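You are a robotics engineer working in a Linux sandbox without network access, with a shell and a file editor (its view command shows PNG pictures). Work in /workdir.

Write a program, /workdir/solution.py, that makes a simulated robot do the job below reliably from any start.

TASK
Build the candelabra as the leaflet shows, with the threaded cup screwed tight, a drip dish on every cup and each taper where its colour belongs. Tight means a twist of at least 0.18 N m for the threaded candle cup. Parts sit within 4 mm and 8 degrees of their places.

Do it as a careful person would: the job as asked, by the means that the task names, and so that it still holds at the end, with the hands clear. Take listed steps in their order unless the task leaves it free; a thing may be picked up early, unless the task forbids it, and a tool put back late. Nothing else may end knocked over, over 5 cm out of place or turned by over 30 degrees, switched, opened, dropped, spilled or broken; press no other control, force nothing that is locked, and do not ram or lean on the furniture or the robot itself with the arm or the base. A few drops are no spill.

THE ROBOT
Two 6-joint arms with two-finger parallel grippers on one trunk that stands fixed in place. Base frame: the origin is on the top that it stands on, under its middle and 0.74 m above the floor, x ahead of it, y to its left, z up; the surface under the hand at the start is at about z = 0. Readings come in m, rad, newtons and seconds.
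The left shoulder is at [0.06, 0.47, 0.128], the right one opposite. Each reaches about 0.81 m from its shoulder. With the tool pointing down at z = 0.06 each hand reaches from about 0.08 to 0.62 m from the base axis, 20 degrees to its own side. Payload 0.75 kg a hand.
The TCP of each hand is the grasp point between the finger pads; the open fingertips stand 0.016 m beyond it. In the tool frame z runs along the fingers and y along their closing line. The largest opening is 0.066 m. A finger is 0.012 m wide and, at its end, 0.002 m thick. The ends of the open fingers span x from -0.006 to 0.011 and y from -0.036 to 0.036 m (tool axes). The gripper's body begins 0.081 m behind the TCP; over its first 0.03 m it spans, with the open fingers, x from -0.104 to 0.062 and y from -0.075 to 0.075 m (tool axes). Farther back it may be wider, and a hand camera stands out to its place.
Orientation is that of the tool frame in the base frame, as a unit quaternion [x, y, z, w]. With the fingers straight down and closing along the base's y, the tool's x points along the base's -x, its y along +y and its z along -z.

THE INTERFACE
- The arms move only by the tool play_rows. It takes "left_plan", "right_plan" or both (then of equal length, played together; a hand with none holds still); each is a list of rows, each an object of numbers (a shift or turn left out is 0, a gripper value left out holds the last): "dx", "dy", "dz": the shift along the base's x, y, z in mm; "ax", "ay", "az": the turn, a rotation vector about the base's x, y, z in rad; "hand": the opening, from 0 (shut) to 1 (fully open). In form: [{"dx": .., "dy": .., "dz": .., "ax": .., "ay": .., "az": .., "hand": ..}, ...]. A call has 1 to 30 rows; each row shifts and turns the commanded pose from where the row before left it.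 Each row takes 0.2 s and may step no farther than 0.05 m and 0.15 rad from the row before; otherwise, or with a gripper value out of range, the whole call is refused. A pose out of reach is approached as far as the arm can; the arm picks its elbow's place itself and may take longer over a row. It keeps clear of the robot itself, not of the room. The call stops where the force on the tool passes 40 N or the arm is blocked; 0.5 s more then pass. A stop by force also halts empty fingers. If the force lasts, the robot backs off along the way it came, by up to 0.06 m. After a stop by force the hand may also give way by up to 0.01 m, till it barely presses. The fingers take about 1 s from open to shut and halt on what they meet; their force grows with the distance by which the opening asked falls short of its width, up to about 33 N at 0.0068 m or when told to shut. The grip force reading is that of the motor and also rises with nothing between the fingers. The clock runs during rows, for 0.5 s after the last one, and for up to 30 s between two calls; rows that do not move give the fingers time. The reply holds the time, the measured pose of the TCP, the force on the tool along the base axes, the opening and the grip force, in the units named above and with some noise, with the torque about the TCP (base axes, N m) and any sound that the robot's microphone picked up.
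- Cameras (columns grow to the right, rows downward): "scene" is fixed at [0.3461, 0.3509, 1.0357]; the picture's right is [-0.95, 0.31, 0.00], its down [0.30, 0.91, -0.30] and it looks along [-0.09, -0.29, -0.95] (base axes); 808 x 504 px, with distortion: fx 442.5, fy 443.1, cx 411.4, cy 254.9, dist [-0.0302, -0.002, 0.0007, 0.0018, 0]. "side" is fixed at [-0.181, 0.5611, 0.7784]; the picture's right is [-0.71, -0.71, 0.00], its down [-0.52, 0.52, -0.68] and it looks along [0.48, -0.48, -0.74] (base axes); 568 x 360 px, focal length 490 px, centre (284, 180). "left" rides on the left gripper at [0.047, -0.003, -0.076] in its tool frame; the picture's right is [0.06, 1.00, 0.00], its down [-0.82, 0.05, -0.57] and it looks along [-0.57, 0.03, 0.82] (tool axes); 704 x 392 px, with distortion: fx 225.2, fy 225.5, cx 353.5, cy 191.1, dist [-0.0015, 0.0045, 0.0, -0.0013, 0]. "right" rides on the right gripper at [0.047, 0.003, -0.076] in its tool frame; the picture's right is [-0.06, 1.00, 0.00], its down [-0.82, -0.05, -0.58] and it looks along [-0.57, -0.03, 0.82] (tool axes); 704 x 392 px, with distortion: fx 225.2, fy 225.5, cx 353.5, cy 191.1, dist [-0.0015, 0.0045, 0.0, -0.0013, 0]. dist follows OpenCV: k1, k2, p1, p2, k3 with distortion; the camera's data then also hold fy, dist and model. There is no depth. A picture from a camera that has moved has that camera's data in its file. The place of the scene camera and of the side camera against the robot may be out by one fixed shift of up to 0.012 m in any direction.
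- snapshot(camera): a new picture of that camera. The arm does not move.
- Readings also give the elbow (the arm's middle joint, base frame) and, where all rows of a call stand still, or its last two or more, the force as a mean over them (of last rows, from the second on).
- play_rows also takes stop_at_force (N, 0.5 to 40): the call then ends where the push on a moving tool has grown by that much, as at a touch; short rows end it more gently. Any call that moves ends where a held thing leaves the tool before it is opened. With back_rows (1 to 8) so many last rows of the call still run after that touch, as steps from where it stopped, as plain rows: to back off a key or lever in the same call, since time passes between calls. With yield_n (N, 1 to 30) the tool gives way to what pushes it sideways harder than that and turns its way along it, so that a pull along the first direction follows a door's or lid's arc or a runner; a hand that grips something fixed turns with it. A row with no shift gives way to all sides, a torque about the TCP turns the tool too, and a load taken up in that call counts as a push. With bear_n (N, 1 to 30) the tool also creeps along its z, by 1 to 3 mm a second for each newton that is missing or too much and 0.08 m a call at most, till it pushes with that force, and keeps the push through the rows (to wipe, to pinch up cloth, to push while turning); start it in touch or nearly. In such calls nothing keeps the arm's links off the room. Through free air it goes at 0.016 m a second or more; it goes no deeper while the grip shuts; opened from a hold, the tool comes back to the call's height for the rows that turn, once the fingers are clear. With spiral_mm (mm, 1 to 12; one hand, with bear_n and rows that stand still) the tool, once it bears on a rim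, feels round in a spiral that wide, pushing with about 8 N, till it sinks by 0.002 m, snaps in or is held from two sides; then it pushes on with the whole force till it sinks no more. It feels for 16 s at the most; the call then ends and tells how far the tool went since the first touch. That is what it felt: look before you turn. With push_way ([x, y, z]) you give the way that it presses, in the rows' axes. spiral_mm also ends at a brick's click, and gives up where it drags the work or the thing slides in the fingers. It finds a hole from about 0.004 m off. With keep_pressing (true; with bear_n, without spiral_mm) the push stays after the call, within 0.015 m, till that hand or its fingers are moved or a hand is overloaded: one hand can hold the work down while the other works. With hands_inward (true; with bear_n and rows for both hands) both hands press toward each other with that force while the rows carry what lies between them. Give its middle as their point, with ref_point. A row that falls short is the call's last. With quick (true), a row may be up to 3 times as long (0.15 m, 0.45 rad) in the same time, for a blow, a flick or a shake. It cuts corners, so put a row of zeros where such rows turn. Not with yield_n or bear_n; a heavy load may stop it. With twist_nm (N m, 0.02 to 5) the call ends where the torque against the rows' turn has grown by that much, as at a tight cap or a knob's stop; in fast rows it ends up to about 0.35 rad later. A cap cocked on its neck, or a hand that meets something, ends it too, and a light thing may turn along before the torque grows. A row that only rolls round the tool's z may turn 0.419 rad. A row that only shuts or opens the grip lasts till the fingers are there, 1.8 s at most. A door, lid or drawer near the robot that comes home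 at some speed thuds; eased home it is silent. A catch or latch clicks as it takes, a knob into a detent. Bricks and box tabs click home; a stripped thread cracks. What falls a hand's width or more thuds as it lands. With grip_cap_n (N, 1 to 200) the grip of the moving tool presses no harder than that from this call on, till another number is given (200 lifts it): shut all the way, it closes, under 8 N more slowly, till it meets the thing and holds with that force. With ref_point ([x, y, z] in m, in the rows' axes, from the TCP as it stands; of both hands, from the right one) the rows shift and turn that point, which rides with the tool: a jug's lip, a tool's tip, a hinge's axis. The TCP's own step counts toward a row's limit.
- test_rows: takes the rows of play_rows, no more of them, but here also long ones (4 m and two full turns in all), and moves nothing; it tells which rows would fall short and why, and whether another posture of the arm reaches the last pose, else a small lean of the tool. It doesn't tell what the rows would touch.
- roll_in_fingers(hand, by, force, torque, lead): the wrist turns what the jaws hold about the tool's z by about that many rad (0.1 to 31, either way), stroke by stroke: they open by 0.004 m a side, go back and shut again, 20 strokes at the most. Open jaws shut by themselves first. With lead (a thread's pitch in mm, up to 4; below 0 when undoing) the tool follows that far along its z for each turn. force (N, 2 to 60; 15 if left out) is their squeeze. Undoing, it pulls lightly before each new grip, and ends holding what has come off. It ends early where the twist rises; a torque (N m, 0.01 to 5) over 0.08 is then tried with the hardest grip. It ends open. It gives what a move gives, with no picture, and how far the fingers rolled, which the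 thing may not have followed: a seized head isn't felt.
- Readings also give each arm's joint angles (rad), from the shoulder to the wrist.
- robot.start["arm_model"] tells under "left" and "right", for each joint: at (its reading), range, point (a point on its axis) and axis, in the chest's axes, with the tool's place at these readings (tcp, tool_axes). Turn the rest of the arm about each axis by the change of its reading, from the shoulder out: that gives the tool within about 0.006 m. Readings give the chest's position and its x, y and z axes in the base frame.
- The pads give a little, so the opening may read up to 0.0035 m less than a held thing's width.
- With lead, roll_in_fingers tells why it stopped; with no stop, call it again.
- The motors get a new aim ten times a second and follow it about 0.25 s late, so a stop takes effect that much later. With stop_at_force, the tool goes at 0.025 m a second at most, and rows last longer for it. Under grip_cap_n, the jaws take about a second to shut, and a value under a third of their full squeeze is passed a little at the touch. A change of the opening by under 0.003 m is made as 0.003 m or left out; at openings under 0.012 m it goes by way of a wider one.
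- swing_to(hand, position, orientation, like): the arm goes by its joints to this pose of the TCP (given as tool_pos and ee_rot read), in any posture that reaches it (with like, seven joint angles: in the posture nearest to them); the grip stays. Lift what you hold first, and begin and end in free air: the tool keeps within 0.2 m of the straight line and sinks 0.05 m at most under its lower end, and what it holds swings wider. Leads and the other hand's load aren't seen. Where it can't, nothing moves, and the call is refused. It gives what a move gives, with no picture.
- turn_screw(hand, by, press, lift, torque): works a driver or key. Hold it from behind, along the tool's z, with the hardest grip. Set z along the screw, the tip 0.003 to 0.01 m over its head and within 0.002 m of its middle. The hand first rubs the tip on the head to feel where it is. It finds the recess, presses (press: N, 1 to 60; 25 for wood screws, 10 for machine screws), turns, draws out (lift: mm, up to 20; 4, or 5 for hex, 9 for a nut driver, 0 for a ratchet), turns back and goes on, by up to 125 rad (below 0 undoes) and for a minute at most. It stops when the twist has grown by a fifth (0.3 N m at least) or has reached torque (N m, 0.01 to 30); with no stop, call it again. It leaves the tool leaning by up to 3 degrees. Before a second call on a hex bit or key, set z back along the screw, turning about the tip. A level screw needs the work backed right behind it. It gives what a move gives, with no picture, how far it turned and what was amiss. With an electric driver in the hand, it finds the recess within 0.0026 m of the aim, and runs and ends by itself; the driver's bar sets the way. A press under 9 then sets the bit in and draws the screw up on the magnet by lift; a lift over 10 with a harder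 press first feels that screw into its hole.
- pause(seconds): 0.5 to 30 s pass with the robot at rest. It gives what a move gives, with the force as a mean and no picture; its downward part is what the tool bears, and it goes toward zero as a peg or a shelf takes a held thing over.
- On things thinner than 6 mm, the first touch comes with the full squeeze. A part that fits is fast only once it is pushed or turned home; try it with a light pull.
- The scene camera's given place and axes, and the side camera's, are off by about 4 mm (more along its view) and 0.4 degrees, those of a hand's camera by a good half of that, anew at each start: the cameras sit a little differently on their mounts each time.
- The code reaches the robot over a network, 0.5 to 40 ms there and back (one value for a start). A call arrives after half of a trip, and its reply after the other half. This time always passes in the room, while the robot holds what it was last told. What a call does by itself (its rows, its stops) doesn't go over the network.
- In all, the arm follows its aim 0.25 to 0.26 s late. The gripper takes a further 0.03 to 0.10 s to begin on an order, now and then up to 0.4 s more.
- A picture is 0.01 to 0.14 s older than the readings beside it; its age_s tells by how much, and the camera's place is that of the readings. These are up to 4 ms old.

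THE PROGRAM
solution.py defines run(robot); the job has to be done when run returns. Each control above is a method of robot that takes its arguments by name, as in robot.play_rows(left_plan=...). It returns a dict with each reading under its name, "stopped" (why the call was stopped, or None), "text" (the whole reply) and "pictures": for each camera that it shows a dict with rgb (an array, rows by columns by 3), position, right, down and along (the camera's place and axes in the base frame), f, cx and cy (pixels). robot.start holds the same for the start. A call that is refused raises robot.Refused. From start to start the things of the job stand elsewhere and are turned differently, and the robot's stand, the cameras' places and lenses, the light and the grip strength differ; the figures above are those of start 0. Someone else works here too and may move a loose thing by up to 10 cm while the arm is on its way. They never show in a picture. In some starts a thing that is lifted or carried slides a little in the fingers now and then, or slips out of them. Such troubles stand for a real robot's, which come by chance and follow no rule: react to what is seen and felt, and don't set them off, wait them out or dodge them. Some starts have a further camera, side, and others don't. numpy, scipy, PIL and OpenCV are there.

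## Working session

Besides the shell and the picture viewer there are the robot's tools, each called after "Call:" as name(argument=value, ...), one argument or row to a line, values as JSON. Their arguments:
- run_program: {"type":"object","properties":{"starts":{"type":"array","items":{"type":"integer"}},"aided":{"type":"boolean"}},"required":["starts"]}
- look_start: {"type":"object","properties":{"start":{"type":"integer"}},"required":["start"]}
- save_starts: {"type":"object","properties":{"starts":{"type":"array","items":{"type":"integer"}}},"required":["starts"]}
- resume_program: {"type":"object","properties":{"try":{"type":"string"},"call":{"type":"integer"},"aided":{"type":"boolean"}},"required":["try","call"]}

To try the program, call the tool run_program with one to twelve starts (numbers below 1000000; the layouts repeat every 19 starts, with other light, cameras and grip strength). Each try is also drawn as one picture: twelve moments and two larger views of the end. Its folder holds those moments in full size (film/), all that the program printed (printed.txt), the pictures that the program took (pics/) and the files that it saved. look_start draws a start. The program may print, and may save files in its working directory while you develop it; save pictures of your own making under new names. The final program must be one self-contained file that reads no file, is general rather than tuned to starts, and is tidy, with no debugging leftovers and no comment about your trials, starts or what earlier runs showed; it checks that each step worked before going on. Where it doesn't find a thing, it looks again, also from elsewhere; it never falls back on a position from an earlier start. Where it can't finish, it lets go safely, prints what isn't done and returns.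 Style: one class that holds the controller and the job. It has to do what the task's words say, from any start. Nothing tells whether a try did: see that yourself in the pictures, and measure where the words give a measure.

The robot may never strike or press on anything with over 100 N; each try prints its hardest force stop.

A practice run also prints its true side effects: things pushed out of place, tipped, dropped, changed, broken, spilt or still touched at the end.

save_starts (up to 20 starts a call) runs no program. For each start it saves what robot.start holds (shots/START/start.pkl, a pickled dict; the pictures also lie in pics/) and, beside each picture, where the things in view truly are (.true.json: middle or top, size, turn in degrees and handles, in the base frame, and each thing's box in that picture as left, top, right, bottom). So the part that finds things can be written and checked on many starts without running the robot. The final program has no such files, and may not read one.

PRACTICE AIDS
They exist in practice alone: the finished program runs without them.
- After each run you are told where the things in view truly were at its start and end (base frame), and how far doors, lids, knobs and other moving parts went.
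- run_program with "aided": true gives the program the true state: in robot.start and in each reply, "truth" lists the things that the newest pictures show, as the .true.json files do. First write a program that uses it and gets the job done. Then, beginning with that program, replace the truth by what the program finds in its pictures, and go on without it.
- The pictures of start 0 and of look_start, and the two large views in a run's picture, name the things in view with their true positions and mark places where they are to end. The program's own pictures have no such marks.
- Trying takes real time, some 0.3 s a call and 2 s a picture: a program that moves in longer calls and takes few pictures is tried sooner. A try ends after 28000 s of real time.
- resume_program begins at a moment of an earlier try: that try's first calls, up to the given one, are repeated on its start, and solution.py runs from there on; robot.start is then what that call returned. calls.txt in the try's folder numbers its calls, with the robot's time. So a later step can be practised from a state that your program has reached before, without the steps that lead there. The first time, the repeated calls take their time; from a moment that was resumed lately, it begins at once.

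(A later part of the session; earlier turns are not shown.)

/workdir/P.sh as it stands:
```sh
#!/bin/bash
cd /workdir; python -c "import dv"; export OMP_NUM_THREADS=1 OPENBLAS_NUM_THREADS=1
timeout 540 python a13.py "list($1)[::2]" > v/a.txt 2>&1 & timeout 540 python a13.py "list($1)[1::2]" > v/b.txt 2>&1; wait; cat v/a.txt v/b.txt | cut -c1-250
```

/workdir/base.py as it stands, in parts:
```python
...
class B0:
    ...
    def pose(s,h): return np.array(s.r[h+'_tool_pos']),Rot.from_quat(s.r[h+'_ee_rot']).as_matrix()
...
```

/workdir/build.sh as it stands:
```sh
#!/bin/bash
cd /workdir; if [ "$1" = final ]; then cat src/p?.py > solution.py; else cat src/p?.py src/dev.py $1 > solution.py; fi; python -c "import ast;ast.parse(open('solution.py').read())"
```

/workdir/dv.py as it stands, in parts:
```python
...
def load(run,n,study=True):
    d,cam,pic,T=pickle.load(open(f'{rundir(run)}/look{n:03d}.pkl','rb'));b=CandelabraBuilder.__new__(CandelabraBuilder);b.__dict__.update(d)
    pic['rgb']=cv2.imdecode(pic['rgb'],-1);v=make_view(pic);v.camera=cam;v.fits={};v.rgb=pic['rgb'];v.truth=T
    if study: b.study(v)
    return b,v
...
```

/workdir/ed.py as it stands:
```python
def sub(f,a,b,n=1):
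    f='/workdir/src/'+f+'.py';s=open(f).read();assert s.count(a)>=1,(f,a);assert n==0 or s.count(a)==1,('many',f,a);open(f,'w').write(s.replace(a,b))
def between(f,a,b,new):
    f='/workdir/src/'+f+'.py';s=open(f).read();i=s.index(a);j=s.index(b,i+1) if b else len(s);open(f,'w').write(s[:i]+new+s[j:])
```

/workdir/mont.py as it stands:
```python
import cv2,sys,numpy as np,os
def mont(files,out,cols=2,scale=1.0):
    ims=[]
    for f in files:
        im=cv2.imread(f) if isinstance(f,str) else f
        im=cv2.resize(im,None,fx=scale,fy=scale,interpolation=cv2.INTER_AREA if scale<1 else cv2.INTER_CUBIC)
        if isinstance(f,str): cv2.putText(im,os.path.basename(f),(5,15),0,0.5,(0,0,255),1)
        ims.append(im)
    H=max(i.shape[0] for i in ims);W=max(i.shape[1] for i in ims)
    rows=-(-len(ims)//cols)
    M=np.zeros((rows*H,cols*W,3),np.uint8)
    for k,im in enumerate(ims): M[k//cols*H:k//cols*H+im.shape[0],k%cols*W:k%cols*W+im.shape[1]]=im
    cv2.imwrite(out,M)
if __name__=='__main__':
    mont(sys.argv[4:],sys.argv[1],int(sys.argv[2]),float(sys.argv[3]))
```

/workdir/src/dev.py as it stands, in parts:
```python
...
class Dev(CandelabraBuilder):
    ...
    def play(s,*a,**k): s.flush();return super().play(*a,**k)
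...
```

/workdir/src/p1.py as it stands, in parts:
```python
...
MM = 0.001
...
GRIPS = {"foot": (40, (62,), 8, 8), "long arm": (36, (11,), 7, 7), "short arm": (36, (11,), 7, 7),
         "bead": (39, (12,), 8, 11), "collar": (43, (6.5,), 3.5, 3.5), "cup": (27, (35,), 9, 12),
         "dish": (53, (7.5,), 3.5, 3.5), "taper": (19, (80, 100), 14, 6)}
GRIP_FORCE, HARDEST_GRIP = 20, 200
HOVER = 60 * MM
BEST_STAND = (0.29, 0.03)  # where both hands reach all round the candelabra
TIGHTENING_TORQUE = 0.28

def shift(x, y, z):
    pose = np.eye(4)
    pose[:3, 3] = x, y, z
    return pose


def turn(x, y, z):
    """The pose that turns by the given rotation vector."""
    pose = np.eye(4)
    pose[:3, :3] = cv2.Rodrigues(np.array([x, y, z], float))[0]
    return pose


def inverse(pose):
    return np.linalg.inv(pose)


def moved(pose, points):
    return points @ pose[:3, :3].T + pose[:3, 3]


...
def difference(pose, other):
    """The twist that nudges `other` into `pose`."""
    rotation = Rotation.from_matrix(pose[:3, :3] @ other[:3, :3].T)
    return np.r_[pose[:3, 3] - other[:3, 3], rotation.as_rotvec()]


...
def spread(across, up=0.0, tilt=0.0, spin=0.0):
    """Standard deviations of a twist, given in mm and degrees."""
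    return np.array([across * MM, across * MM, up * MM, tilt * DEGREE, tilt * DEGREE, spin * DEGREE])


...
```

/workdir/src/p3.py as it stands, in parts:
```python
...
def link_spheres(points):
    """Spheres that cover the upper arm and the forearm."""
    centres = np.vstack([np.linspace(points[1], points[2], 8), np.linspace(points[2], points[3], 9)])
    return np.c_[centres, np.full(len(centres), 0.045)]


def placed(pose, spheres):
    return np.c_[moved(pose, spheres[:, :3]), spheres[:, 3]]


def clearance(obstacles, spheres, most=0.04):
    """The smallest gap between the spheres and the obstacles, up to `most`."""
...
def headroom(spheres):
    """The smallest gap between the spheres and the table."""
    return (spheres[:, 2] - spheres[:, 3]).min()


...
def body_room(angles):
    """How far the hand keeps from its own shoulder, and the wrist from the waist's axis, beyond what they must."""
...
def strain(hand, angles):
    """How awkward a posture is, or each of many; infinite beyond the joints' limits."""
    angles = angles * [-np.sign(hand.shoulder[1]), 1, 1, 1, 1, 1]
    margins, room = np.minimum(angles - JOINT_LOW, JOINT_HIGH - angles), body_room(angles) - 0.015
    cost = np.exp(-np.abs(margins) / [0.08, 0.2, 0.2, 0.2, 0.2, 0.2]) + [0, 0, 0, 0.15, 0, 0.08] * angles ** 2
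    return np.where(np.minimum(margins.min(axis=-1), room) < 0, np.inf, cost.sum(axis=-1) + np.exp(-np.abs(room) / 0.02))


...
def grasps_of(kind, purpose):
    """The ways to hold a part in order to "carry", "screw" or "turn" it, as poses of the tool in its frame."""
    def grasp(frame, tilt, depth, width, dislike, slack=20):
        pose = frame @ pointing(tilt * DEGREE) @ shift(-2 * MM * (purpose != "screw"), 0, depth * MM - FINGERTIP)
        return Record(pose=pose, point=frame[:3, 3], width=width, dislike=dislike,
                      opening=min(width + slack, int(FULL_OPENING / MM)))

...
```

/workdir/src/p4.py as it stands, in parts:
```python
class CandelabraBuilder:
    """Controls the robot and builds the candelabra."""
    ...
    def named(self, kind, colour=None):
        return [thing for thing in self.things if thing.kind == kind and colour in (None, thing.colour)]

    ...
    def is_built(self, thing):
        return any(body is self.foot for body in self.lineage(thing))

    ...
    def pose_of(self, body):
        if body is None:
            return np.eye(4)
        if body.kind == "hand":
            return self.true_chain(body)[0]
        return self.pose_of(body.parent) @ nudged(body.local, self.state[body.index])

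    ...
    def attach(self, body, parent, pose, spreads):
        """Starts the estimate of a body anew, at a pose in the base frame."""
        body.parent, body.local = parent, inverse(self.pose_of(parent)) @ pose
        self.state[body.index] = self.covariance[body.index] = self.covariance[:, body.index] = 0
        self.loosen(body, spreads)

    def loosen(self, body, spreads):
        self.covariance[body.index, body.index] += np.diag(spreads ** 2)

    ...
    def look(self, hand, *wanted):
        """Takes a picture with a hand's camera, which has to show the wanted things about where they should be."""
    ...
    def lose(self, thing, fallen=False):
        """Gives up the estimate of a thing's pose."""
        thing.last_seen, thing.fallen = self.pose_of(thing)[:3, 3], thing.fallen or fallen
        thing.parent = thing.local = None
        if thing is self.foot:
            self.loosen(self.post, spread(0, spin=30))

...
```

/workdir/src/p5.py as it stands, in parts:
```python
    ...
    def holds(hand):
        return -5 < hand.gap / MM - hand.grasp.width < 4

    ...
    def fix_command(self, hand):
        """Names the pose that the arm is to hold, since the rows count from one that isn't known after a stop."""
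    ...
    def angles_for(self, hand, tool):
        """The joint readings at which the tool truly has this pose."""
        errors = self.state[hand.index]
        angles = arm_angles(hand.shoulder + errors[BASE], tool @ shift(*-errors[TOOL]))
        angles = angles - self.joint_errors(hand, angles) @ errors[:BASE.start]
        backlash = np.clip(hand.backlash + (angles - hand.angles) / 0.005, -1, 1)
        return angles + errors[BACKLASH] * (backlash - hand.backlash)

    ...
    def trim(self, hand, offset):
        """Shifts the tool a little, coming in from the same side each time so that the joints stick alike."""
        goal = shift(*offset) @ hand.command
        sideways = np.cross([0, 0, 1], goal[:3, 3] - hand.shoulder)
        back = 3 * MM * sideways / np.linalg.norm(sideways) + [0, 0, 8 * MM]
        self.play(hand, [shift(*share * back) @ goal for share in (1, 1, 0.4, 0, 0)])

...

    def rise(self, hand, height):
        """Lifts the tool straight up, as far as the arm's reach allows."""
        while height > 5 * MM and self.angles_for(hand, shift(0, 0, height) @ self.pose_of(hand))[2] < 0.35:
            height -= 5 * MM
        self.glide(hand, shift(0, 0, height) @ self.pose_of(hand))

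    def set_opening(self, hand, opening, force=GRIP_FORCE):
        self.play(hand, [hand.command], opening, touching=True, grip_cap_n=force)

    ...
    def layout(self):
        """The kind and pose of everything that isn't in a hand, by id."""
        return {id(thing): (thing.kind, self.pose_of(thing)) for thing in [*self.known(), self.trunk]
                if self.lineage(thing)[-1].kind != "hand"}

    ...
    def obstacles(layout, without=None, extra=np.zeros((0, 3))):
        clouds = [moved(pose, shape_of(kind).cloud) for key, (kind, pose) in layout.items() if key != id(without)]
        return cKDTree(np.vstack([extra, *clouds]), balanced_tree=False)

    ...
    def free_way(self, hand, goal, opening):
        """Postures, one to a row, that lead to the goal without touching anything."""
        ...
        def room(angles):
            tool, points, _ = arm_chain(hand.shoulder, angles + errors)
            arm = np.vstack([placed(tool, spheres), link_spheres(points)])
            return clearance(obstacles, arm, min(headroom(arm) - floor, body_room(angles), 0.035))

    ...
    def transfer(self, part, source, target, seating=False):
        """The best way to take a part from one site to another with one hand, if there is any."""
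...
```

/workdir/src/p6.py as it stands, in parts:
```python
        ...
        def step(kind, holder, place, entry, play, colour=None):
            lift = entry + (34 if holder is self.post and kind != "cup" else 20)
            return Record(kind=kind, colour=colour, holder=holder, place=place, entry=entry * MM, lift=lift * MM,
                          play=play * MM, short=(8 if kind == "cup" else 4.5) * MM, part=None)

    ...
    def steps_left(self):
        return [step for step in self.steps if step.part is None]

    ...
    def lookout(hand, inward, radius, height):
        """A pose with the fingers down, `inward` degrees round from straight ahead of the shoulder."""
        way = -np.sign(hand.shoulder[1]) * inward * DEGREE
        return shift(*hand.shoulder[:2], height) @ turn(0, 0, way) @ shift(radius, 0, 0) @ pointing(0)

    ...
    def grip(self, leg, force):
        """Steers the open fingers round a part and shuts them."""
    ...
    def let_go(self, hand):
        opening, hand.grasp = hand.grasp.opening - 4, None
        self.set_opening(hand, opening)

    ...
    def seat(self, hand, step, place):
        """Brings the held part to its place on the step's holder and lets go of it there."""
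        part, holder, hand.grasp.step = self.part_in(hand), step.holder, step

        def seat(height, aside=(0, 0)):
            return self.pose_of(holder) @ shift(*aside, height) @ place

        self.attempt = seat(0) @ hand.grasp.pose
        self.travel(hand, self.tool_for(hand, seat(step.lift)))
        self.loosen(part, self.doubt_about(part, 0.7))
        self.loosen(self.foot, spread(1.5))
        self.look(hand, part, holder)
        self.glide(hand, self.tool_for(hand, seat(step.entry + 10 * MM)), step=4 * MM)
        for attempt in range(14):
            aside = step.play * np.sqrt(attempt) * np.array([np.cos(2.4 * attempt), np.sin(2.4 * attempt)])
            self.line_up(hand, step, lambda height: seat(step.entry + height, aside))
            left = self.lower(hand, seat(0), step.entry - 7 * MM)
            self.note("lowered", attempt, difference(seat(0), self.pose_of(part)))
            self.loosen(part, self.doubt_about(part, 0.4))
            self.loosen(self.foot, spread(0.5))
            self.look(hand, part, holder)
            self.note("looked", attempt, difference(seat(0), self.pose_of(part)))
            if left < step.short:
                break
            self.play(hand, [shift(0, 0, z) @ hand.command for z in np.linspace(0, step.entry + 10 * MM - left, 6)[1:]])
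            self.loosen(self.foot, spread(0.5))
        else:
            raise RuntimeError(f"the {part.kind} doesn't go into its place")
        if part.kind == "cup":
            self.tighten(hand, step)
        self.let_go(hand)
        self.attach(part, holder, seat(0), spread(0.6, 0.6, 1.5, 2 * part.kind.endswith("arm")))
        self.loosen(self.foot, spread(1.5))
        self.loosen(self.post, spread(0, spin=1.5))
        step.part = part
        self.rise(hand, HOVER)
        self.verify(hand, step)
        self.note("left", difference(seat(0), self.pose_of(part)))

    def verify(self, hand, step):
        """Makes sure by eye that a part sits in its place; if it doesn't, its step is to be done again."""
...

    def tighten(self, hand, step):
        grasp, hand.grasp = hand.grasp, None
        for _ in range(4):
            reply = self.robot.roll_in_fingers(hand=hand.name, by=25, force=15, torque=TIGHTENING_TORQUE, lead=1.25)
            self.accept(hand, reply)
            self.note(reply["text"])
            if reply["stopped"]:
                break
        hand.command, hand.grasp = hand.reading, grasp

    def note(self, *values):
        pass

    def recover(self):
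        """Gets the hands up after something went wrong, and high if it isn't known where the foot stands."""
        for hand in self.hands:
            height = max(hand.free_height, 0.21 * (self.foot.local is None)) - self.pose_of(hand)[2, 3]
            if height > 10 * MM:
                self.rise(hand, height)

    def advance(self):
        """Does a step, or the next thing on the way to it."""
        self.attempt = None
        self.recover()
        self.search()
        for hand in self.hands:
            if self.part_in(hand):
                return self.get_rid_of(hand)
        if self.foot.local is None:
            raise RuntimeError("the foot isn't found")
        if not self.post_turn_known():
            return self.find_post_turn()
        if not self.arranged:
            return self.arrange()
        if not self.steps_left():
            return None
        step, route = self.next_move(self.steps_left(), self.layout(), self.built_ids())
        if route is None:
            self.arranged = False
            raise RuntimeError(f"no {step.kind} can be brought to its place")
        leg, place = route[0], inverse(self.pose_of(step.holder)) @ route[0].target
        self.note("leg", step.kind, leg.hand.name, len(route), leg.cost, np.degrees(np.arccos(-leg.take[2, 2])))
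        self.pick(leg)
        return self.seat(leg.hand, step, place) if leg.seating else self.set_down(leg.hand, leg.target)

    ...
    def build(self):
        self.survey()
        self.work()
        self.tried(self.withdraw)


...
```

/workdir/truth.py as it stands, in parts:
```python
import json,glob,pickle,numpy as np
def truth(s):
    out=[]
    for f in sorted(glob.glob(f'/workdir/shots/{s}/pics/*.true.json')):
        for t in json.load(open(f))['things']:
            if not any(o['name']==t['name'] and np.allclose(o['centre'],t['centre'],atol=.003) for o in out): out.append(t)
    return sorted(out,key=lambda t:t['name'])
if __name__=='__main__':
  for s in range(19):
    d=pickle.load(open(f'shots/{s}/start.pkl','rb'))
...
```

```bash
cd /workdir
cat > e8.py <<'E'
from ed import *
sub('p1','"cup": (27, (35,), 9, 12)','"cup": (27, (35,), 11, 12)')
sub('p1','TIGHTENING_TORQUE = 0.28','TIGHTENING_TORQUE = 0.28  # N m; enough over the 0.18 that are asked for to cover the friction in the reading\nTHREAD_LEAD = 0.2 * MM  # for each rad')
sub('p5','''    def rise(''','''    def roll(self, hand, angle, pace=0.13, lead=0.0, **options):
        """Rolls the tool about its own axis; tells whether nothing stopped it."""
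        angles = np.linspace(0, angle, int(abs(angle) / pace) + 2)[1:]
        return self.play(hand, [hand.command @ shift(0, 0, lead * each) @ turn(0, 0, each) for each in angles],
                         touching=True, **options)

    def rise(''')
sub('p6','''        if part.kind == "cup":
            self.tighten(hand, step)
        self.let_go(hand)
''','''        if part.kind == "cup":
            self.attach(part, holder, seat(5.5 * MM), spread(0.3, 1, 0.5))
            self.set_opening(hand, 0, HARDEST_GRIP)
            return self.tighten(hand, step)
        self.let_go(hand)
''')
sub('p6','''        self.loosen(self.foot, spread(1.5))
        self.loosen(self.post, spread(0, spin=1.5))
        step.part = part
        self.rise(hand, HOVER)
        self.verify(hand, step)
        self.note("left", difference(seat(0), self.pose_of(part)))
''','''        return self.leave(hand, step, part)

    def leave(self, hand, step, part):
        """Draws the hand away from a part that it has put in place."""
        self.loosen(self.foot, spread(1.5))
        self.loosen(self.post, spread(0, spin=1.5))
        step.part = part
        self.rise(hand, HOVER)
        self.verify(hand, step)
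        self.note("left", difference(self.pose_of(step.holder) @ step.place, self.pose_of(part))[:3] * 1000)
''')
between('p6','    def tighten(','    def note(','''    def tighten(self, hand, step):
        """Screws the gripped cup down, stroke by stroke, till it twice in a row resists with the full twist."""
        cup, stops, turned = self.named("cup")[0], 0, 0.0
        for stroke in range(16):
            start, torque = hand.angles[5], TIGHTENING_TORQUE - 0.05 * (stroke > 8)
            angle, pace = (0.55, 0.02) if stops else (2.7 - start, 0.13)
            stops = 0 if self.roll(hand, angle, pace, THREAD_LEAD, twist_nm=torque) else stops + 1
            turned += hand.angles[5] - start
            height = (inverse(self.pose_of(step.holder) @ step.place) @ self.pose_of(cup))[2, 3]
            self.note("stroke", stroke, stops, turned, height * 1000, hand.gap * 1000)
            if stops == 2 and height > 3 * MM and turned < 15:
                self.roll(hand, -2.7 - hand.angles[5], lead=THREAD_LEAD)  # cocked on the thread
                stops = 0
            self.set_opening(hand, 40)
            if stops == 2:
                hand.grasp = None
                return self.leave(hand, step, cup)
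            self.regrip(hand, cup, -2.7 if hand.angles[5] > 2 or not stops else hand.angles[5] - 0.2)
        self.let_go(hand)
        raise RuntimeError("the cup doesn't get tight")

    def regrip(self, hand, cup, roll):
        """Rolls the open fingers back to a reading of the last joint, and shuts them on the cup again."""
        def miss():
            return moved(self.pose_of(cup), hand.grasp.pose[:3, 3]) - self.pose_of(hand)[:3, 3]

        if not hand.command_known:
            self.fix_command(hand)
        self.roll(hand, roll - hand.angles[5])
        self.loosen(cup, spread(0.1, 1))
        self.loosen(self.foot, spread(1))
        self.look(hand, cup)
        for _ in range(3):
            self.note("centre", miss() * 1000)
            if np.abs(miss()).max() > 1.5 * MM:
                self.trim(hand, 0.7 * miss())
        self.set_opening(hand, 0, HARDEST_GRIP)
        if not self.holds(hand):
            if hand.gap < 20 * MM:
                self.lose(cup, fallen=True)
            self.let_go(hand)
            raise RuntimeError("the fingers missed the cup")

    def resume_screwing(self, step):
        """Takes hold of the cup that stands on its thread, and tightens it."""
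        cup = self.named("cup")[0]
        site = self.site("cup", self.pose_of(cup), grasps_of("cup", "screw"), 20 * MM, self.obstacles(self.layout(), cup))
        leg = self.transfer(cup, site, site)
        if leg is None:
            raise RuntimeError("no hand reaches the cup")
        self.grip(leg, HARDEST_GRIP)
        self.tighten(leg.hand, step)

''')
sub('p6','''        if not self.steps_left():
            return None
''','''        if not self.steps_left():
            return None
        if self.steps_left()[0].kind == "cup" and self.is_built(self.named("cup")[0]):
            return self.resume_screwing(self.steps_left()[0])
''')
E
python e8.py && cat > m29.py <<'E'
def guard(b):
    import builtins
    t=b.__class__.tried
    def tried(s,a):
        ok=t(s,a);s.ntrouble=getattr(s,'ntrouble',0)+(not ok)
        if s.ntrouble>=7: raise SystemError('too much trouble')
        return ok
    b.__class__.tried=tried
def MAIN(b): guard(b);b.build()
E
./build.sh m29.py; sed -n 1,40p a13.py; ./P.sh 'range(19)'
```

```text
from dv import *
LEAF=pickle.load(open('leaf.pkl','rb'))
def true_builder(s):
    d=pickle.load(open(f'shots/{s}/start.pkl','rb'));b=CandelabraBuilder(Record(start=d));T=truth(s)
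    for th in b.things:
        c=[t for t in T if t['name']==tname(th)]
        if not c: continue
        t=c[0];T.remove(t);P=turn(0,0,t['yaw']*DEGREE)@(turn(0,-np.pi/2,0) if t['tilt']>45 else np.eye(4));P[:3,3]=t['centre']-P[:3,2]*t['size'][2]/2
        if th.kind=='taper':
            P[2,3]=.008
            if th.colour=='cream': b.attach(b.named('rack')[0],None,shift(0,0,-.008)@P,np.zeros(6))
        b.attach(th,None,P,np.zeros(6))
    if s in LEAF and s not in(0,9,15,18): b.attach(b.named('leaflet')[0],None,LEAF[s],np.zeros(6))
    return b
def plan(b):
    L=b.layout();used=b.built_ids();out=[];steps=b.steps_left()
    while steps:
        t0=time.time();st,r=b.next_move(steps,L,used);steps=[x for x in steps if x is not st]
        p=r[-1].part if r else [p for p in b.named(st.kind,st.colour) if id(p) not in used][0]
        P=L[id(st.holder)][1]@st.place;used.add(id(p));room=b.obstacles({k:e for k,e in L.items() if k not in used}).query(moved(P,shape_of(st.kind).cloud))[0].min()
        out.append((st.colour or st.kind)[:2]+':'+('+'.join('%s%.0f/%.1f'%(l.hand.name[0],np.degrees(np.arccos(-l.grasp.pose[2,2]))*-np.sign(l.grasp.pose[2,0]),l.cost) for l in r) if r else 'XXXX%s'%L[id(p)][1][:2,3])+('(room%.0f)'%(room*1e3) if room<.02 else '')+('[%.0fs]'%(time.time()-t0) if time.time()-t0>3 else ''))
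        L[id(p)]=(st.kind,P)
    return ' '.join(out)
if __name__=='__main__':
  for s in eval(sys.argv[1]):
    b=true_builder(s);out=[];t0=time.time();b.note=lambda *v:out.append('%s q%d %.1f scr%.1f;'%(np.round(v[1][:2]*100).tolist(),*v[2:]) if v[3]<np.inf else '-')
    b.pick=lambda l:None;b.set_down=lambda l:b.attach(b.foot,None,l.target,np.zeros(6));b.arrange()
    print(s,' '.join(out),'%.0fs\n    '%(time.time()-t0),plan(b),flush=True)
0 [0.0, 0.0] q0 55.8 scr0.5; - 7s
     lo:l15/1.8 be:l27/1.0 sh:l15/1.0 co:l15/0.8 cu:l55/2.1+l0/1.0 di:l27/2.3 di:r27/1.3 di:r27/1.2 di:r40/2.5+l27/1.0 di:r27/1.8 pi:l40/1.9 bl:l40/1.6 cr:r40/1.5 bl:r40/1.4 pi:r27/0.8
2 [0.0, 0.0] q0 59.5 scr0.5; - 11s
     lo:l15/1.3 be:l15/1.5 sh:l15/0.8 co:l15/1.0 cu:l55/3.9+l0/1.0 di:l15/1.0 di:r27/1.9 di:l27/2.0 di:r27/1.3 di:r40/2.0 cr:r40/1.5 pi:l40/1.4 bl:l27/1.4 bl:r40/1.6 pi:r27/0.6
4 [0.0, 0.0] q0 56.9 scr0.5; - 10s
     lo:l15/1.2 be:l15/0.7 sh:l15/1.1 co:l15/0.6 cu:l-45/1.9+l0/0.9 di:r15/1.1 di:l15/1.2 di:r40/2.7 di:r40/3.0 di:r46/2.7 pi:r46/1.9 bl:l40/2.2 cr:r40/1.6 pi:r27/1.4 bl:r27/0.5
6 [0.0, 0.0] q0 58.0 scr0.8; - 10s
     lo:l27/1.5 be:l27/0.9 sh:l27/2.6 co:l27/1.1 cu:l45/2.0+r27/2.0+r0/1.3 di:r15/1.5 di:r15/1.0 di:r15/1.2 di:r15/2.0 di:l40/2.9 bl:r27/1.0 pi:r27/0.8 cr:r27/0.7 pi:r27/0.6 bl:r15/0.5
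8 [0.0, 0.0] q0 61.5 scr2.1; [0.0, 0.0] q1 60.6 scr2.1; 7s
     lo:l15/1.9 be:l27/1.3 sh:l15/2.1 co:l27/1.4 cu:l-45/1.7+l0/2.5 di:l15/0.9 di:r27/2.4 di:l27/2.0 di:r27/1.5 di:r27/2.1 pi:l40/2.2 bl:r40/1.9 bl:r40/2.0 cr:r40/1.7 pi:r27/0.8
10 - [0.0, 0.0] q1 59.1 scr1.9; 12s
     lo:l27/1.0 be:l27/1.0 sh:l15/1.7 co:l27/1.2 cu:l45/1.8+r40/2.1+r0/2.6[3s] di:l15/0.9 di:r15/1.0 di:r27/2.1 di:r27/2.5 di:r40/2.7 bl:r40/1.6 pi:r27/1.0 cr:r27/0.7 bl:r27/0.7 pi:r27/0.6
12 [0.0, 0.0] q0 56.3 scr1.5; - 4s
     lo:l15/1.3 be:l15/0.8 sh:l15/0.8 co:l15/0.7 cu:l45/1.8+l0/2.0 di:l27/1.7 di:r27/1.2 di:l27/1.8 di:r27/1.1 di:r40/1.8 bl:r52/2.9 pi:r52/2.9 cr:r40/1.6 bl:r27/0.9 pi:r27/0.7
Traceback (most recent call last):
  File "/workdir/all.py", line 950, in fix_command
AttributeError: 'types.SimpleNamespace' object has no attribute 'swing_to'

During handling of the above exception, another exception occurred:

Traceback (most recent call last):
  File "/workdir/a13.py", line 27, in <module>
    b.pick=lambda l:None;b.set_down=lambda l:b.attach(b.foot,None,l.target,np.zeros(6));b.arrange()
                                                                                        ~~~~~~~~~^^
  File "/workdir/all.py", line 1414, in arrange
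    self.sink(hand, 5 * MM - miss(step.entry)[2])
            ^^^^^^^^^^^^^^^^^^^^^^^^^^^
  File "/workdir/all.py", line 1435, in drag_foot
    self.look(hand, part, holder)
    ^^^^^^^^^^^^^^^^^^^^^^^^
  File "/workdir/all.py", line 1452, in grip
  File "/workdir/all.py", line 1281, in take_turn
    self.confirm(view, witness)
    ~~~~~~~~~~~~^^^^^^^^^^^^^^^
  File "/workdir/all.py", line 1277, in stand_aside
    best = max(filter(None, fits), key=lambda fit: fit.support, default=None)
        ^^^^^^^^^^^^^^^^^^^^^^^^
  File "/workdir/all.py", line 1031, in travel
    """The ways to take or leave a part at a pose: for each hand and grasp, a bound on the cost and the best way."""
        ^^^^^^^^^^^^^^^^^^^^^^
  File "/workdir/all.py", line 952, in fix_command
    self.play(hand, [hand.command], opening, touching=True, grip_cap_n=GRIP_FORCE)
           ^^^^^^^^^^^^^^^^^^
AttributeError: 'types.SimpleNamespace' object has no attribute 'Refused'
1 - [0.0, 0.0] q1 67.7 scr0.5; 11s
     lo:l15/1.6 be:l27/1.3 sh:l15/1.0 co:l15/0.6 cu:l90/4.3+l55/2.8+l0/1.0 di:r15/1.1 di:l40/2.5 di:r40/2.3 di:l40/2.6 di:r40/2.9 cr:r40/2.0 pi:r46/1.9 pi:r40/1.7 bl:r27/0.5 bl:r15/0.7+l27/1.1
Traceback (most recent call last):
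  File "/workdir/all.py", line 950, in fix_command
AttributeError: 'types.SimpleNamespace' object has no attribute 'swing_to'

During handling of the above exception, another exception occurred:

Traceback (most recent call last):
  File "/workdir/a13.py", line 27, in <module>
    b.pick=lambda l:None;b.set_down=lambda l:b.attach(b.foot,None,l.target,np.zeros(6));b.arrange()
                                                                                        ~~~~~~~~~^^
  File "/workdir/all.py", line 1414, in arrange
    self.sink(hand, 5 * MM - miss(step.entry)[2])
            ^^^^^^^^^^^^^^^^^^^^^^^^^^^
  File "/workdir/all.py", line 1435, in drag_foot
    self.look(hand, part, holder)
    ^^^^^^^^^^^^^^^^^^^^^^^^
  File "/workdir/all.py", line 1452, in grip
  File "/workdir/all.py", line 1281, in take_turn
    self.confirm(view, witness)
    ~~~~~~~~~~~~^^^^^^^^^^^^^^^
  File "/workdir/all.py", line 1277, in stand_aside
    best = max(filter(None, fits), key=lambda fit: fit.support, default=None)
        ^^^^^^^^^^^^^^^^^^^^^^^^
  File "/workdir/all.py", line 1031, in travel
    """The ways to take or leave a part at a pose: for each hand and grasp, a bound on the cost and the best way."""
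        ^^^^^^^^^^^^^^^^^^^^^^
  File "/workdir/all.py", line 952, in fix_command
    self.play(hand, [hand.command], opening, touching=True, grip_cap_n=GRIP_FORCE)
           ^^^^^^^^^^^^^^^^^^
AttributeError: 'types.SimpleNamespace' object has no attribute 'Refused'
```

```bash
cd /workdir && sed -i 's/b.pick=lambda l:None;b.set_down=lambda l:b.attach(b.foot,None,l.target,np.zeros(6));/b.drag_foot=lambda l,o:(b.attach(b.foot,None,l.target,np.zeros(6)),out.append("drag %s %.1f"%(l.hand.name,l.cost)));/' a13.py && ./P.sh '[3,5,7,9,11,13,14,15,16,17,18]'
```

```text
3 - [0.0, 4.0] q1 60.8 scr0.8; drag right 2.7 8s
     lo:l15/1.3 be:l52/3.4 sh:l15/1.2 co:l15/0.8 cu:l-45/1.3+l0/1.3 di:l-20/5.4 di:r15/1.0 di:r27/1.8 di:r27/2.2 di:r27/1.9 bl:r46/2.7 cr:r40/1.3 pi:r40/1.5 pi:r27/1.1 bl:r27/0.5
7 [0.0, 0.0] q0 67.1 scr0.6; - 6s
     lo:l46/6.0 be:r27/2.2 sh:l15/2.3 co:l15/1.0 cu:l-70/2.3+l-45/2.0+l0/1.1 di:l15/1.1 di:r15/1.3 di:r27/3.2 di:r27/2.0 di:r46/2.6 cr:r40/1.7 pi:l40/1.5 pi:r40/1.3 bl:l27/0.9 bl:r27/0.7
11 [0.0, 0.0] q0 59.6 scr0.2; [0.0, 0.0] q1 58.7 scr0.2; 8s
     lo:l15/0.9 be:l15/0.7 sh:l15/2.1 co:l27/1.5 cu:l-45/1.9+l0/0.7 di:r27/1.1 di:l27/1.1 di:l27/1.8 di:l40/3.4 di:r40/2.7 cr:l40/1.4 pi:l40/1.5 pi:r52/2.7 bl:l46/2.4 bl:r27/0.8
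14 [-3.0, 2.0] q0 66.4 scr1.8; - drag left 2.6 12s
     lo:l27/1.0 be:l27/0.8 sh:l27/1.0 co:l15/0.7 cu:l-90/3.6+l-45/1.4+l0/2.3 di:r27/1.1(room19) di:l15/1.0 di:l27/1.9 di:r27/1.5 di:r40/1.7 pi:r52/2.6 cr:r46/2.0 pi:r40/1.4 bl:r27/0.6 bl:r27/1.3+l27/0.7
16 - [0.0, 0.0] q1 58.5 scr0.7; 4s
     lo:l27/1.7 be:l27/1.1 sh:l15/2.8 co:l27/1.2 cu:l-45/2.1+r27/1.6+r0/1.2 di:r15/1.0 di:l40/2.2 di:r27/1.3 di:r15/2.3 di:r27/2.2 pi:r27/1.0 bl:l27/0.8 cr:r27/0.7 pi:r27/0.7 bl:r15/0.5
18 - [0.0, 0.0] q1 60.3 scr0.7; 5s
     lo:l15/1.5 be:l27/1.5 sh:l15/2.1 co:l27/1.4 cu:l55/2.6+r40/2.2+r0/1.1 di:r15/1.9 di:r27/1.0 di:r15/1.8 di:r15/1.6 di:r27/2.5 cr:r27/1.2 pi:r27/0.9 pi:l40/1.3 bl:l27/0.5 bl:r27/0.5
5 [0.0, 0.0] q0 62.8 scr0.3; - 9s
     lo:l15/0.9 be:l15/2.0 sh:l27/1.9 co:l15/0.9 cu:l-45/1.5+l0/0.7 di:l27/1.6 di:r15/1.2 di:l40/2.6 di:r46/3.3 di:r40/2.7 cr:r46/2.6 pi:l46/2.5 pi:r40/2.2 bl:r27/0.6 bl:r15/0.7+l27/0.9
9 [0.0, 0.0] q0 57.8 scr0.7; - 9s
     lo:l27/2.4 be:l27/0.9 sh:l27/1.8 co:r27/1.2 cu:l90/3.3+r-45/2.5+r0/1.1 di:l27/1.6 di:r15/1.0 di:r15/1.5 di:r15/1.3 di:r27/1.7 bl:r27/1.0 pi:r27/0.7 cr:r27/0.7 pi:r27/0.7 bl:r15/0.5
13 - [0.0, 0.0] q1 68.0 scr0.3; 7s
     lo:l27/2.2 be:r46/2.9 sh:l15/0.8 co:l15/1.1 cu:l110/3.3+r-45/1.6+l0/1.6 di:l27/1.9 di:r27/1.7 di:l52/5.0 di:r27/1.1 di:r40/2.6 bl:l40/2.7 bl:r40/1.8 cr:l40/1.3 pi:l27/1.2 pi:r27/1.2
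15 - [0.0, 0.0] q1 72.0 scr0.8; 7s
     lo:l-44/6.9+l15/1.0 be:l55/4.0+l15/0.6 sh:l15/0.8 co:l15/0.7 cu:l-45/2.2+l0/1.3 di:l27/1.3 di:r27/1.4 di:l27/1.7 di:r27/1.2 di:r40/1.8 bl:r52/2.9 cr:r46/2.0 bl:r27/1.4 pi:r27/0.7 pi:r15/0.7+l27/0.7
17 [4.0, 0.0] q0 70.9 scr1.1; [4.0, 0.0] q1 63.3 scr1.1; drag right 2.8 21s
     lo:l27/1.2 be:l27/1.3 sh:l27/1.5 co:l27/1.0 cu:l-70/2.0+l-45/1.3+l0/1.5 di:r15/1.0 di:r27/2.0+l15/1.9[4s] di:r27/1.7 di:r27/3.3 di:r40/2.1 pi:r40/1.9 cr:r27/1.4 pi:r27/1.1 bl:l27/1.1 bl:r27/0.7
```

```bash
cd /workdir && ./build.sh m29.py
```

```text
(no output)
```

Call:
run_program(
  starts=[2,3,6,12],
  aided=true,
)

```text
start 2: the program ran to its end; ended at 1 s after 1 calls; force stops 0; side effects: none; picture: runs/029_start2/film.png
truly, at the start (base frame, m): candelabra foot middle [0.279, 0.058, 0.085], turned 9.0 degrees; long candelabra arm middle [0.303, 0.345, 0.023], turned -4.0 degrees; china bead middle [0.118, 0.264, 0.012], turned -80.0 degrees; short candelabra arm middle [0.411, 0.15, 0.023], turned -92.0 degrees; china collar middle [0.321, 0.477, 0.005], turned -28.0 degrees; drip dish middle [0.333, 0.229, 0.006], turned 40.0 degrees; blue taper middle [0.419, -0.035, 0.068], turned -4.0 degrees; drip dish middle [0.049, -0.13, 0.006], turned 162.0 degrees; blue taper middle [0.407, -0.191, 0.068], turned -4.0 degrees; drip dish middle [0.251, -0.178, 0.006], turned -34.0 degrees; pink taper middle [0.403, -0.243, 0.068], turned -4.0 degrees; drip dish middle [0.249, -0.307, 0.006], turned 11.0 degrees; pink taper middle [0.415, -0.087, 0.068], turned -4.0 degrees; drip dish middle [0.153, -0.081, 0.006], turned 87.0 degrees; cream taper middle [0.411, -0.139, 0.068], turned -4.0 degrees; threaded candle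 cup middle [0.163, 0.175, 0.019], turned -165.0 degrees
truly, at the end (base frame, m): candelabra foot middle [0.279, 0.058, 0.085], turned 9.0 degrees; long candelabra arm middle [0.303, 0.345, 0.023], turned -4.0 degrees; china bead middle [0.118, 0.264, 0.012], turned -80.0 degrees; short candelabra arm middle [0.411, 0.15, 0.023], turned -92.0 degrees; china collar middle [0.321, 0.477, 0.005], turned -28.0 degrees; drip dish middle [0.333, 0.229, 0.006], turned 40.0 degrees; blue taper middle [0.419, -0.035, 0.068], turned -4.0 degrees; drip dish middle [0.049, -0.13, 0.006], turned 162.0 degrees; blue taper middle [0.407, -0.191, 0.068], turned -4.0 degrees; drip dish middle [0.251, -0.178, 0.006], turned -34.0 degrees; pink taper middle [0.403, -0.243, 0.068], turned -4.0 degrees; drip dish middle [0.249, -0.307, 0.006], turned 11.0 degrees; pink taper middle [0.415, -0.087, 0.068], turned -4.0 degrees; drip dish middle [0.153, -0.081, 0.006], turned 87.0 degrees; cream taper middle [0.411, -0.139, 0.068], turned -4.0 degrees; threaded candle cup middle [0.163, 0.175, 0.019], turned -165.0 degrees
   else: b=Dev(TAP);MAIN(b)
                     ~~~~^^^
  File "solution.py", line 1785, in MAIN
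    def MAIN(b): guard(b);b.build()
                          ~~~~~~~^^
  File "solution.py", line 1724, in build
    self.survey()
    ~~~~~~~~~~~^^
  File "solution.py", line 1317, in survey
    self.stand_aside(hand)
    ~~~~~~~~~~~~~~~~^^^^^^
  File "solution.py", line 1277, in stand_aside
    self.travel(hand, aside)
    ~~~~~~~~~~~^^^^^^^^^^^^^
  File "solution.py", line 1034, in travel
    raise RuntimeError(f"the {hand.name} arm has no free way")
RuntimeError: the left arm has no free way

start 3: the program ran to its end; ended at 1 s after 1 calls; force stops 0; side effects: none; picture: runs/029_start3/film.png
truly, at the start (base frame, m): candelabra foot middle [0.297, 0.002, 0.085], turned 3.0 degrees; long candelabra arm middle [0.179, 0.248, 0.023], turned 90.0 degrees; china bead middle [0.28, 0.169, 0.012], turned 37.0 degrees; short candelabra arm middle [0.285, 0.327, 0.023], turned 58.0 degrees; china collar middle [0.421, 0.433, 0.005], turned 78.0 degrees; drip dish middle [0.48, 0.027, 0.006], turned 74.0 degrees; blue taper middle [0.42, -0.071, 0.068], turned 0.0 degrees; drip dish middle [0.312, -0.201, 0.006], turned -159.0 degrees; blue taper middle [0.42, -0.227, 0.068], turned 0.0 degrees; drip dish middle [0.594, -0.148, 0.006], turned -112.0 degrees; pink taper middle [0.42, -0.279, 0.068], turned 0.0 degrees; drip dish middle [0.143, -0.089, 0.006], turned -4.0 degrees; pink taper middle [0.42, -0.123, 0.068], turned 0.0 degrees; drip dish middle [0.508, -0.122, 0.006], turned 144.0 degrees; cream taper middle [0.42, -0.175, 0.068], turned 0.0 degrees; threaded candle cup middle [0.412, 0.289, 0.019], turned 72.0 degrees
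truly, at the end (base frame, m): candelabra foot middle [0.297, 0.002, 0.085], turned 3.0 degrees; long candelabra arm middle [0.179, 0.248, 0.023], turned 90.0 degrees; china bead middle [0.28, 0.169, 0.012], turned 37.0 degrees; short candelabra arm middle [0.285, 0.327, 0.023], turned 58.0 degrees; china collar middle [0.421, 0.433, 0.005], turned 78.0 degrees; drip dish middle [0.48, 0.027, 0.006], turned 74.0 degrees; blue taper middle [0.42, -0.071, 0.068], turned 0.0 degrees; drip dish middle [0.312, -0.201, 0.006], turned -159.0 degrees; blue taper middle [0.42, -0.227, 0.068], turned 0.0 degrees; drip dish middle [0.594, -0.148, 0.006], turned -112.0 degrees; pink taper middle [0.42, -0.279, 0.068], turned 0.0 degrees; drip dish middle [0.143, -0.089, 0.006], turned -4.0 degrees; pink taper middle [0.42, -0.123, 0.068], turned 0.0 degrees; drip dish middle [0.508, -0.122, 0.006], turned 144.0 degrees; cream taper middle [0.42, -0.175, 0.068], turned 0.0 degrees; threaded candle cup middle [0.412, 0.289, 0.019], turned 72.0 degrees
   else: b=Dev(TAP);MAIN(b)
                     ~~~~^^^
  File "solution.py", line 1785, in MAIN
    def MAIN(b): guard(b);b.build()
                          ~~~~~~~^^
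  File "solution.py", line 1724, in build
    self.survey()
    ~~~~~~~~~~~^^
  File "solution.py", line 1317, in survey
    self.stand_aside(hand)
    ~~~~~~~~~~~~~~~~^^^^^^
  File "solution.py", line 1277, in stand_aside
    self.travel(hand, aside)
    ~~~~~~~~~~~^^^^^^^^^^^^^
  File "solution.py", line 1034, in travel
    raise RuntimeError(f"the {hand.name} arm has no free way")
RuntimeError: the left arm has no free way

start 6: the program ran to its end; ended at 1 s after 1 calls; force stops 0; side effects: none; picture: runs/029_start6/film.png
truly, at the start (base frame, m): candelabra foot middle [0.314, -0.048, 0.085], turned 111.0 degrees; long candelabra arm middle [0.157, 0.255, 0.023], turned 60.0 degrees; china bead middle [0.457, 0.31, 0.012], turned 95.0 degrees; short candelabra arm middle [0.307, 0.213, 0.023], turned -104.0 degrees; china collar middle [0.441, 0.143, 0.005], turned 114.0 degrees; drip dish middle [0.312, -0.315, 0.006], turned -106.0 degrees; blue taper middle [0.448, -0.176, 0.068], turned 3.0 degrees; drip dish middle [0.162, -0.063, 0.006], turned 113.0 degrees; blue taper middle [0.456, -0.332, 0.068], turned 3.0 degrees; drip dish middle [0.424, -0.468, 0.006], turned 160.0 degrees; pink taper middle [0.458, -0.384, 0.068], turned 3.0 degrees; drip dish middle [0.227, -0.249, 0.006], turned -62.0 degrees; pink taper middle [0.45, -0.228, 0.068], turned 3.0 degrees; drip dish middle [0.475, -0.102, 0.006], turned -177.0 degrees; cream taper middle [0.453, -0.28, 0.068], turned 3.0 degrees; threaded candle cup middle [0.396, 0.227, 0.019], turned 99.0 degrees
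truly, at the end (base frame, m): candelabra foot middle [0.314, -0.048, 0.085], turned 111.0 degrees; long candelabra arm middle [0.157, 0.255, 0.023], turned 60.0 degrees; china bead middle [0.457, 0.31, 0.012], turned 95.0 degrees; short candelabra arm middle [0.307, 0.213, 0.023], turned -104.0 degrees; china collar middle [0.441, 0.143, 0.005], turned 114.0 degrees; drip dish middle [0.312, -0.315, 0.006], turned -106.0 degrees; blue taper middle [0.448, -0.176, 0.068], turned 3.0 degrees; drip dish middle [0.162, -0.063, 0.006], turned 113.0 degrees; blue taper middle [0.456, -0.332, 0.068], turned 3.0 degrees; drip dish middle [0.424, -0.468, 0.006], turned 160.0 degrees; pink taper middle [0.458, -0.384, 0.068], turned 3.0 degrees; drip dish middle [0.227, -0.249, 0.006], turned -62.0 degrees; pink taper middle [0.45, -0.228, 0.068], turned 3.0 degrees; drip dish middle [0.475, -0.102, 0.006], turned -177.0 degrees; cream taper middle [0.453, -0.28, 0.068], turned 3.0 degrees; threaded candle cup middle [0.396, 0.227, 0.019], turned 99.0 degrees
   else: b=Dev(TAP);MAIN(b)
                     ~~~~^^^
  File "solution.py", line 1785, in MAIN
    def MAIN(b): guard(b);b.build()
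                          ~~~~~~~^^
  File "solution.py", line 1724, in build
    self.survey()
    ~~~~~~~~~~~^^
  File "solution.py", line 1317, in survey
    self.stand_aside(hand)
    ~~~~~~~~~~~~~~~~^^^^^^
  File "solution.py", line 1277, in stand_aside
    self.travel(hand, aside)
    ~~~~~~~~~~~^^^^^^^^^^^^^
  File "solution.py", line 1034, in travel
    raise RuntimeError(f"the {hand.name} arm has no free way")
RuntimeError: the left arm has no free way

start 12: the program ran to its end; ended at 1 s after 1 calls; force stops 0; side effects: none; picture: runs/029_start12/film.png
truly, at the start (base frame, m): candelabra foot middle [0.366, 0.061, 0.085], turned 13.0 degrees; long candelabra arm middle [0.249, 0.325, 0.023], turned -92.0 degrees; china bead middle [0.416, 0.382, 0.012], turned 119.0 degrees; short candelabra arm middle [0.327, 0.294, 0.023], turned -90.0 degrees; china collar middle [0.449, 0.21, 0.005], turned -178.0 degrees; drip dish middle [0.093, 0.011, 0.006], turned 78.0 degrees; blue taper middle [0.42, -0.071, 0.068], turned 0.0 degrees; drip dish middle [0.521, -0.065, 0.006], turned 108.0 degrees; blue taper middle [0.42, -0.227, 0.068], turned 0.0 degrees; drip dish middle [0.224, -0.161, 0.006], turned 119.0 degrees; pink taper middle [0.42, -0.279, 0.068], turned 0.0 degrees; drip dish middle [0.276, -0.259, 0.006], turned -84.0 degrees; pink taper middle [0.42, -0.123, 0.068], turned 0.0 degrees; drip dish middle [0.633, -0.189, 0.006], turned 132.0 degrees; cream taper middle [0.42, -0.175, 0.068], turned 0.0 degrees; threaded candle cup middle [0.097, 0.232, 0.019], turned 130.0 degrees
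truly, at the end (base frame, m): candelabra foot middle [0.366, 0.061, 0.085], turned 13.0 degrees; long candelabra arm middle [0.249, 0.325, 0.023], turned -92.0 degrees; china bead middle [0.416, 0.382, 0.012], turned 119.0 degrees; short candelabra arm middle [0.327, 0.294, 0.023], turned -90.0 degrees; china collar middle [0.449, 0.21, 0.005], turned -178.0 degrees; drip dish middle [0.093, 0.011, 0.006], turned 78.0 degrees; blue taper middle [0.42, -0.071, 0.068], turned 0.0 degrees; drip dish middle [0.521, -0.065, 0.006], turned 108.0 degrees; blue taper middle [0.42, -0.227, 0.068], turned 0.0 degrees; drip dish middle [0.224, -0.161, 0.006], turned 119.0 degrees; pink taper middle [0.42, -0.279, 0.068], turned 0.0 degrees; drip dish middle [0.276, -0.259, 0.006], turned -84.0 degrees; pink taper middle [0.42, -0.123, 0.068], turned 0.0 degrees; drip dish middle [0.633, -0.189, 0.006], turned 132.0 degrees; cream taper middle [0.42, -0.175, 0.068], turned 0.0 degrees; threaded candle cup middle [0.097, 0.232, 0.019], turned 130.0 degrees
   else: b=Dev(TAP);MAIN(b)
                     ~~~~^^^
  File "solution.py", line 1785, in MAIN
    def MAIN(b): guard(b);b.build()
                          ~~~~~~~^^
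  File "solution.py", line 1724, in build
    self.survey()
    ~~~~~~~~~~~^^
  File "solution.py", line 1317, in survey
    self.stand_aside(hand)
    ~~~~~~~~~~~~~~~~^^^^^^
  File "solution.py", line 1277, in stand_aside
    self.travel(hand, aside)
    ~~~~~~~~~~~^^^^^^^^^^^^^
  File "solution.py", line 1034, in travel
    raise RuntimeError(f"the {hand.name} arm has no free way")
RuntimeError: the left arm has no free way
```

```bash
cd /workdir && python - <<'E'
from ed import *
sub('p5','''            arm = np.vstack([placed(tool, spheres), link_spheres(points)])
            return clearance(obstacles, arm, min(headroom(arm) - floor, body_room(angles), 0.035))''','''            gripper = placed(tool, spheres)
            most = min(headroom(gripper) - floor, body_room(angles), 0.035)
            return clearance(obstacles, np.vstack([gripper, link_spheres(points)]), most)''')
E
./build.sh m29.py; cat dv.py | head -20; cat > a49.py <<'E'
from dv import *
d=pickle.load(open('shots/2/start.pkl','rb'));b=CandelabraBuilder(Record(start=d))
for h in b.hands:
    for T in (b.lookout(h,-30,.19,.28),b.lookout(h,20,.22,.27),b.lookout(h,70,.22,.27)):
        q=b.angles_for(h,T);w=b.free_way(h,q,None);print(h.name,body_room(q),strain(h,q),w and len(w))
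E
python a49.py
```

```text
import pickle,json,time,sys,glob
for f in sorted(glob.glob('/workdir/src/p?.py')): pass
exec(compile(''.join(open(f).read() for f in sorted(glob.glob('/workdir/src/p?.py'))),'/workdir/all.py','exec'))
from truth import truth
from mont import mont
np.set_printoptions(precision=2,suppress=True,linewidth=170)
TN={'foot':'candelabra foot','long arm':'long candelabra arm','short arm':'short candelabra arm','bead':'china bead','collar':'china collar','dish':'drip dish','cup':'threaded candle cup'}
def tname(t): return t.colour+' taper' if t.kind=='taper' else TN.get(t.kind)
def terr(T,thing,pose):
    c=moved(pose,shape_of(thing.kind).middle);d=[np.linalg.norm((c-t['centre'])[:2]) for t in T if t['name']==tname(thing)]
    return min(d)*1000 if d else -1
def overlay(b,view,s=1):
    im=cv2.resize(np.uint8(view.image[:,:,::-1]),None,fx=s,fy=s,interpolation=cv2.INTER_CUBIC);S=b.screens(view);E=inverse(b.pose_of(view.camera))
    for t in b.known()+(view.camera.parent.fingers if view.camera.parent else []):
        P=E@b.pose_of(t);l=contour(view,shape_of(t.kind),P,[f for k,f in S.items() if k!=id(t)]);f=view.fits.get(id(t))
        for x,y in (project(view,moved(P,l.points))+.5)*s-.5: im[int(y+.5):int(y+.5)+1+(s>2),int(x+.5):int(x+.5)+1+(s>2)]=(255,0,0) if f is None else (255,0,255) if f.good else (0,0,255)
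    return im
import os
def rundir(r): return sorted(glob.glob(f'/workdir/runs/{r}*'))[0] if not os.path.isdir(str(r)) else r
def load(run,n,study=True):
left 0.11150557987096682 0.23394989721693948 27
left 0.12480294660255936 0.1697192573970126 15
left 0.12480294660255936 0.4892548987192758 13
right 0.11150558343140238 0.2339499070098862 28
right 0.1248029500593037 0.16971926790512204 17
right 0.1248029500593037 0.4892549092273852 16
```

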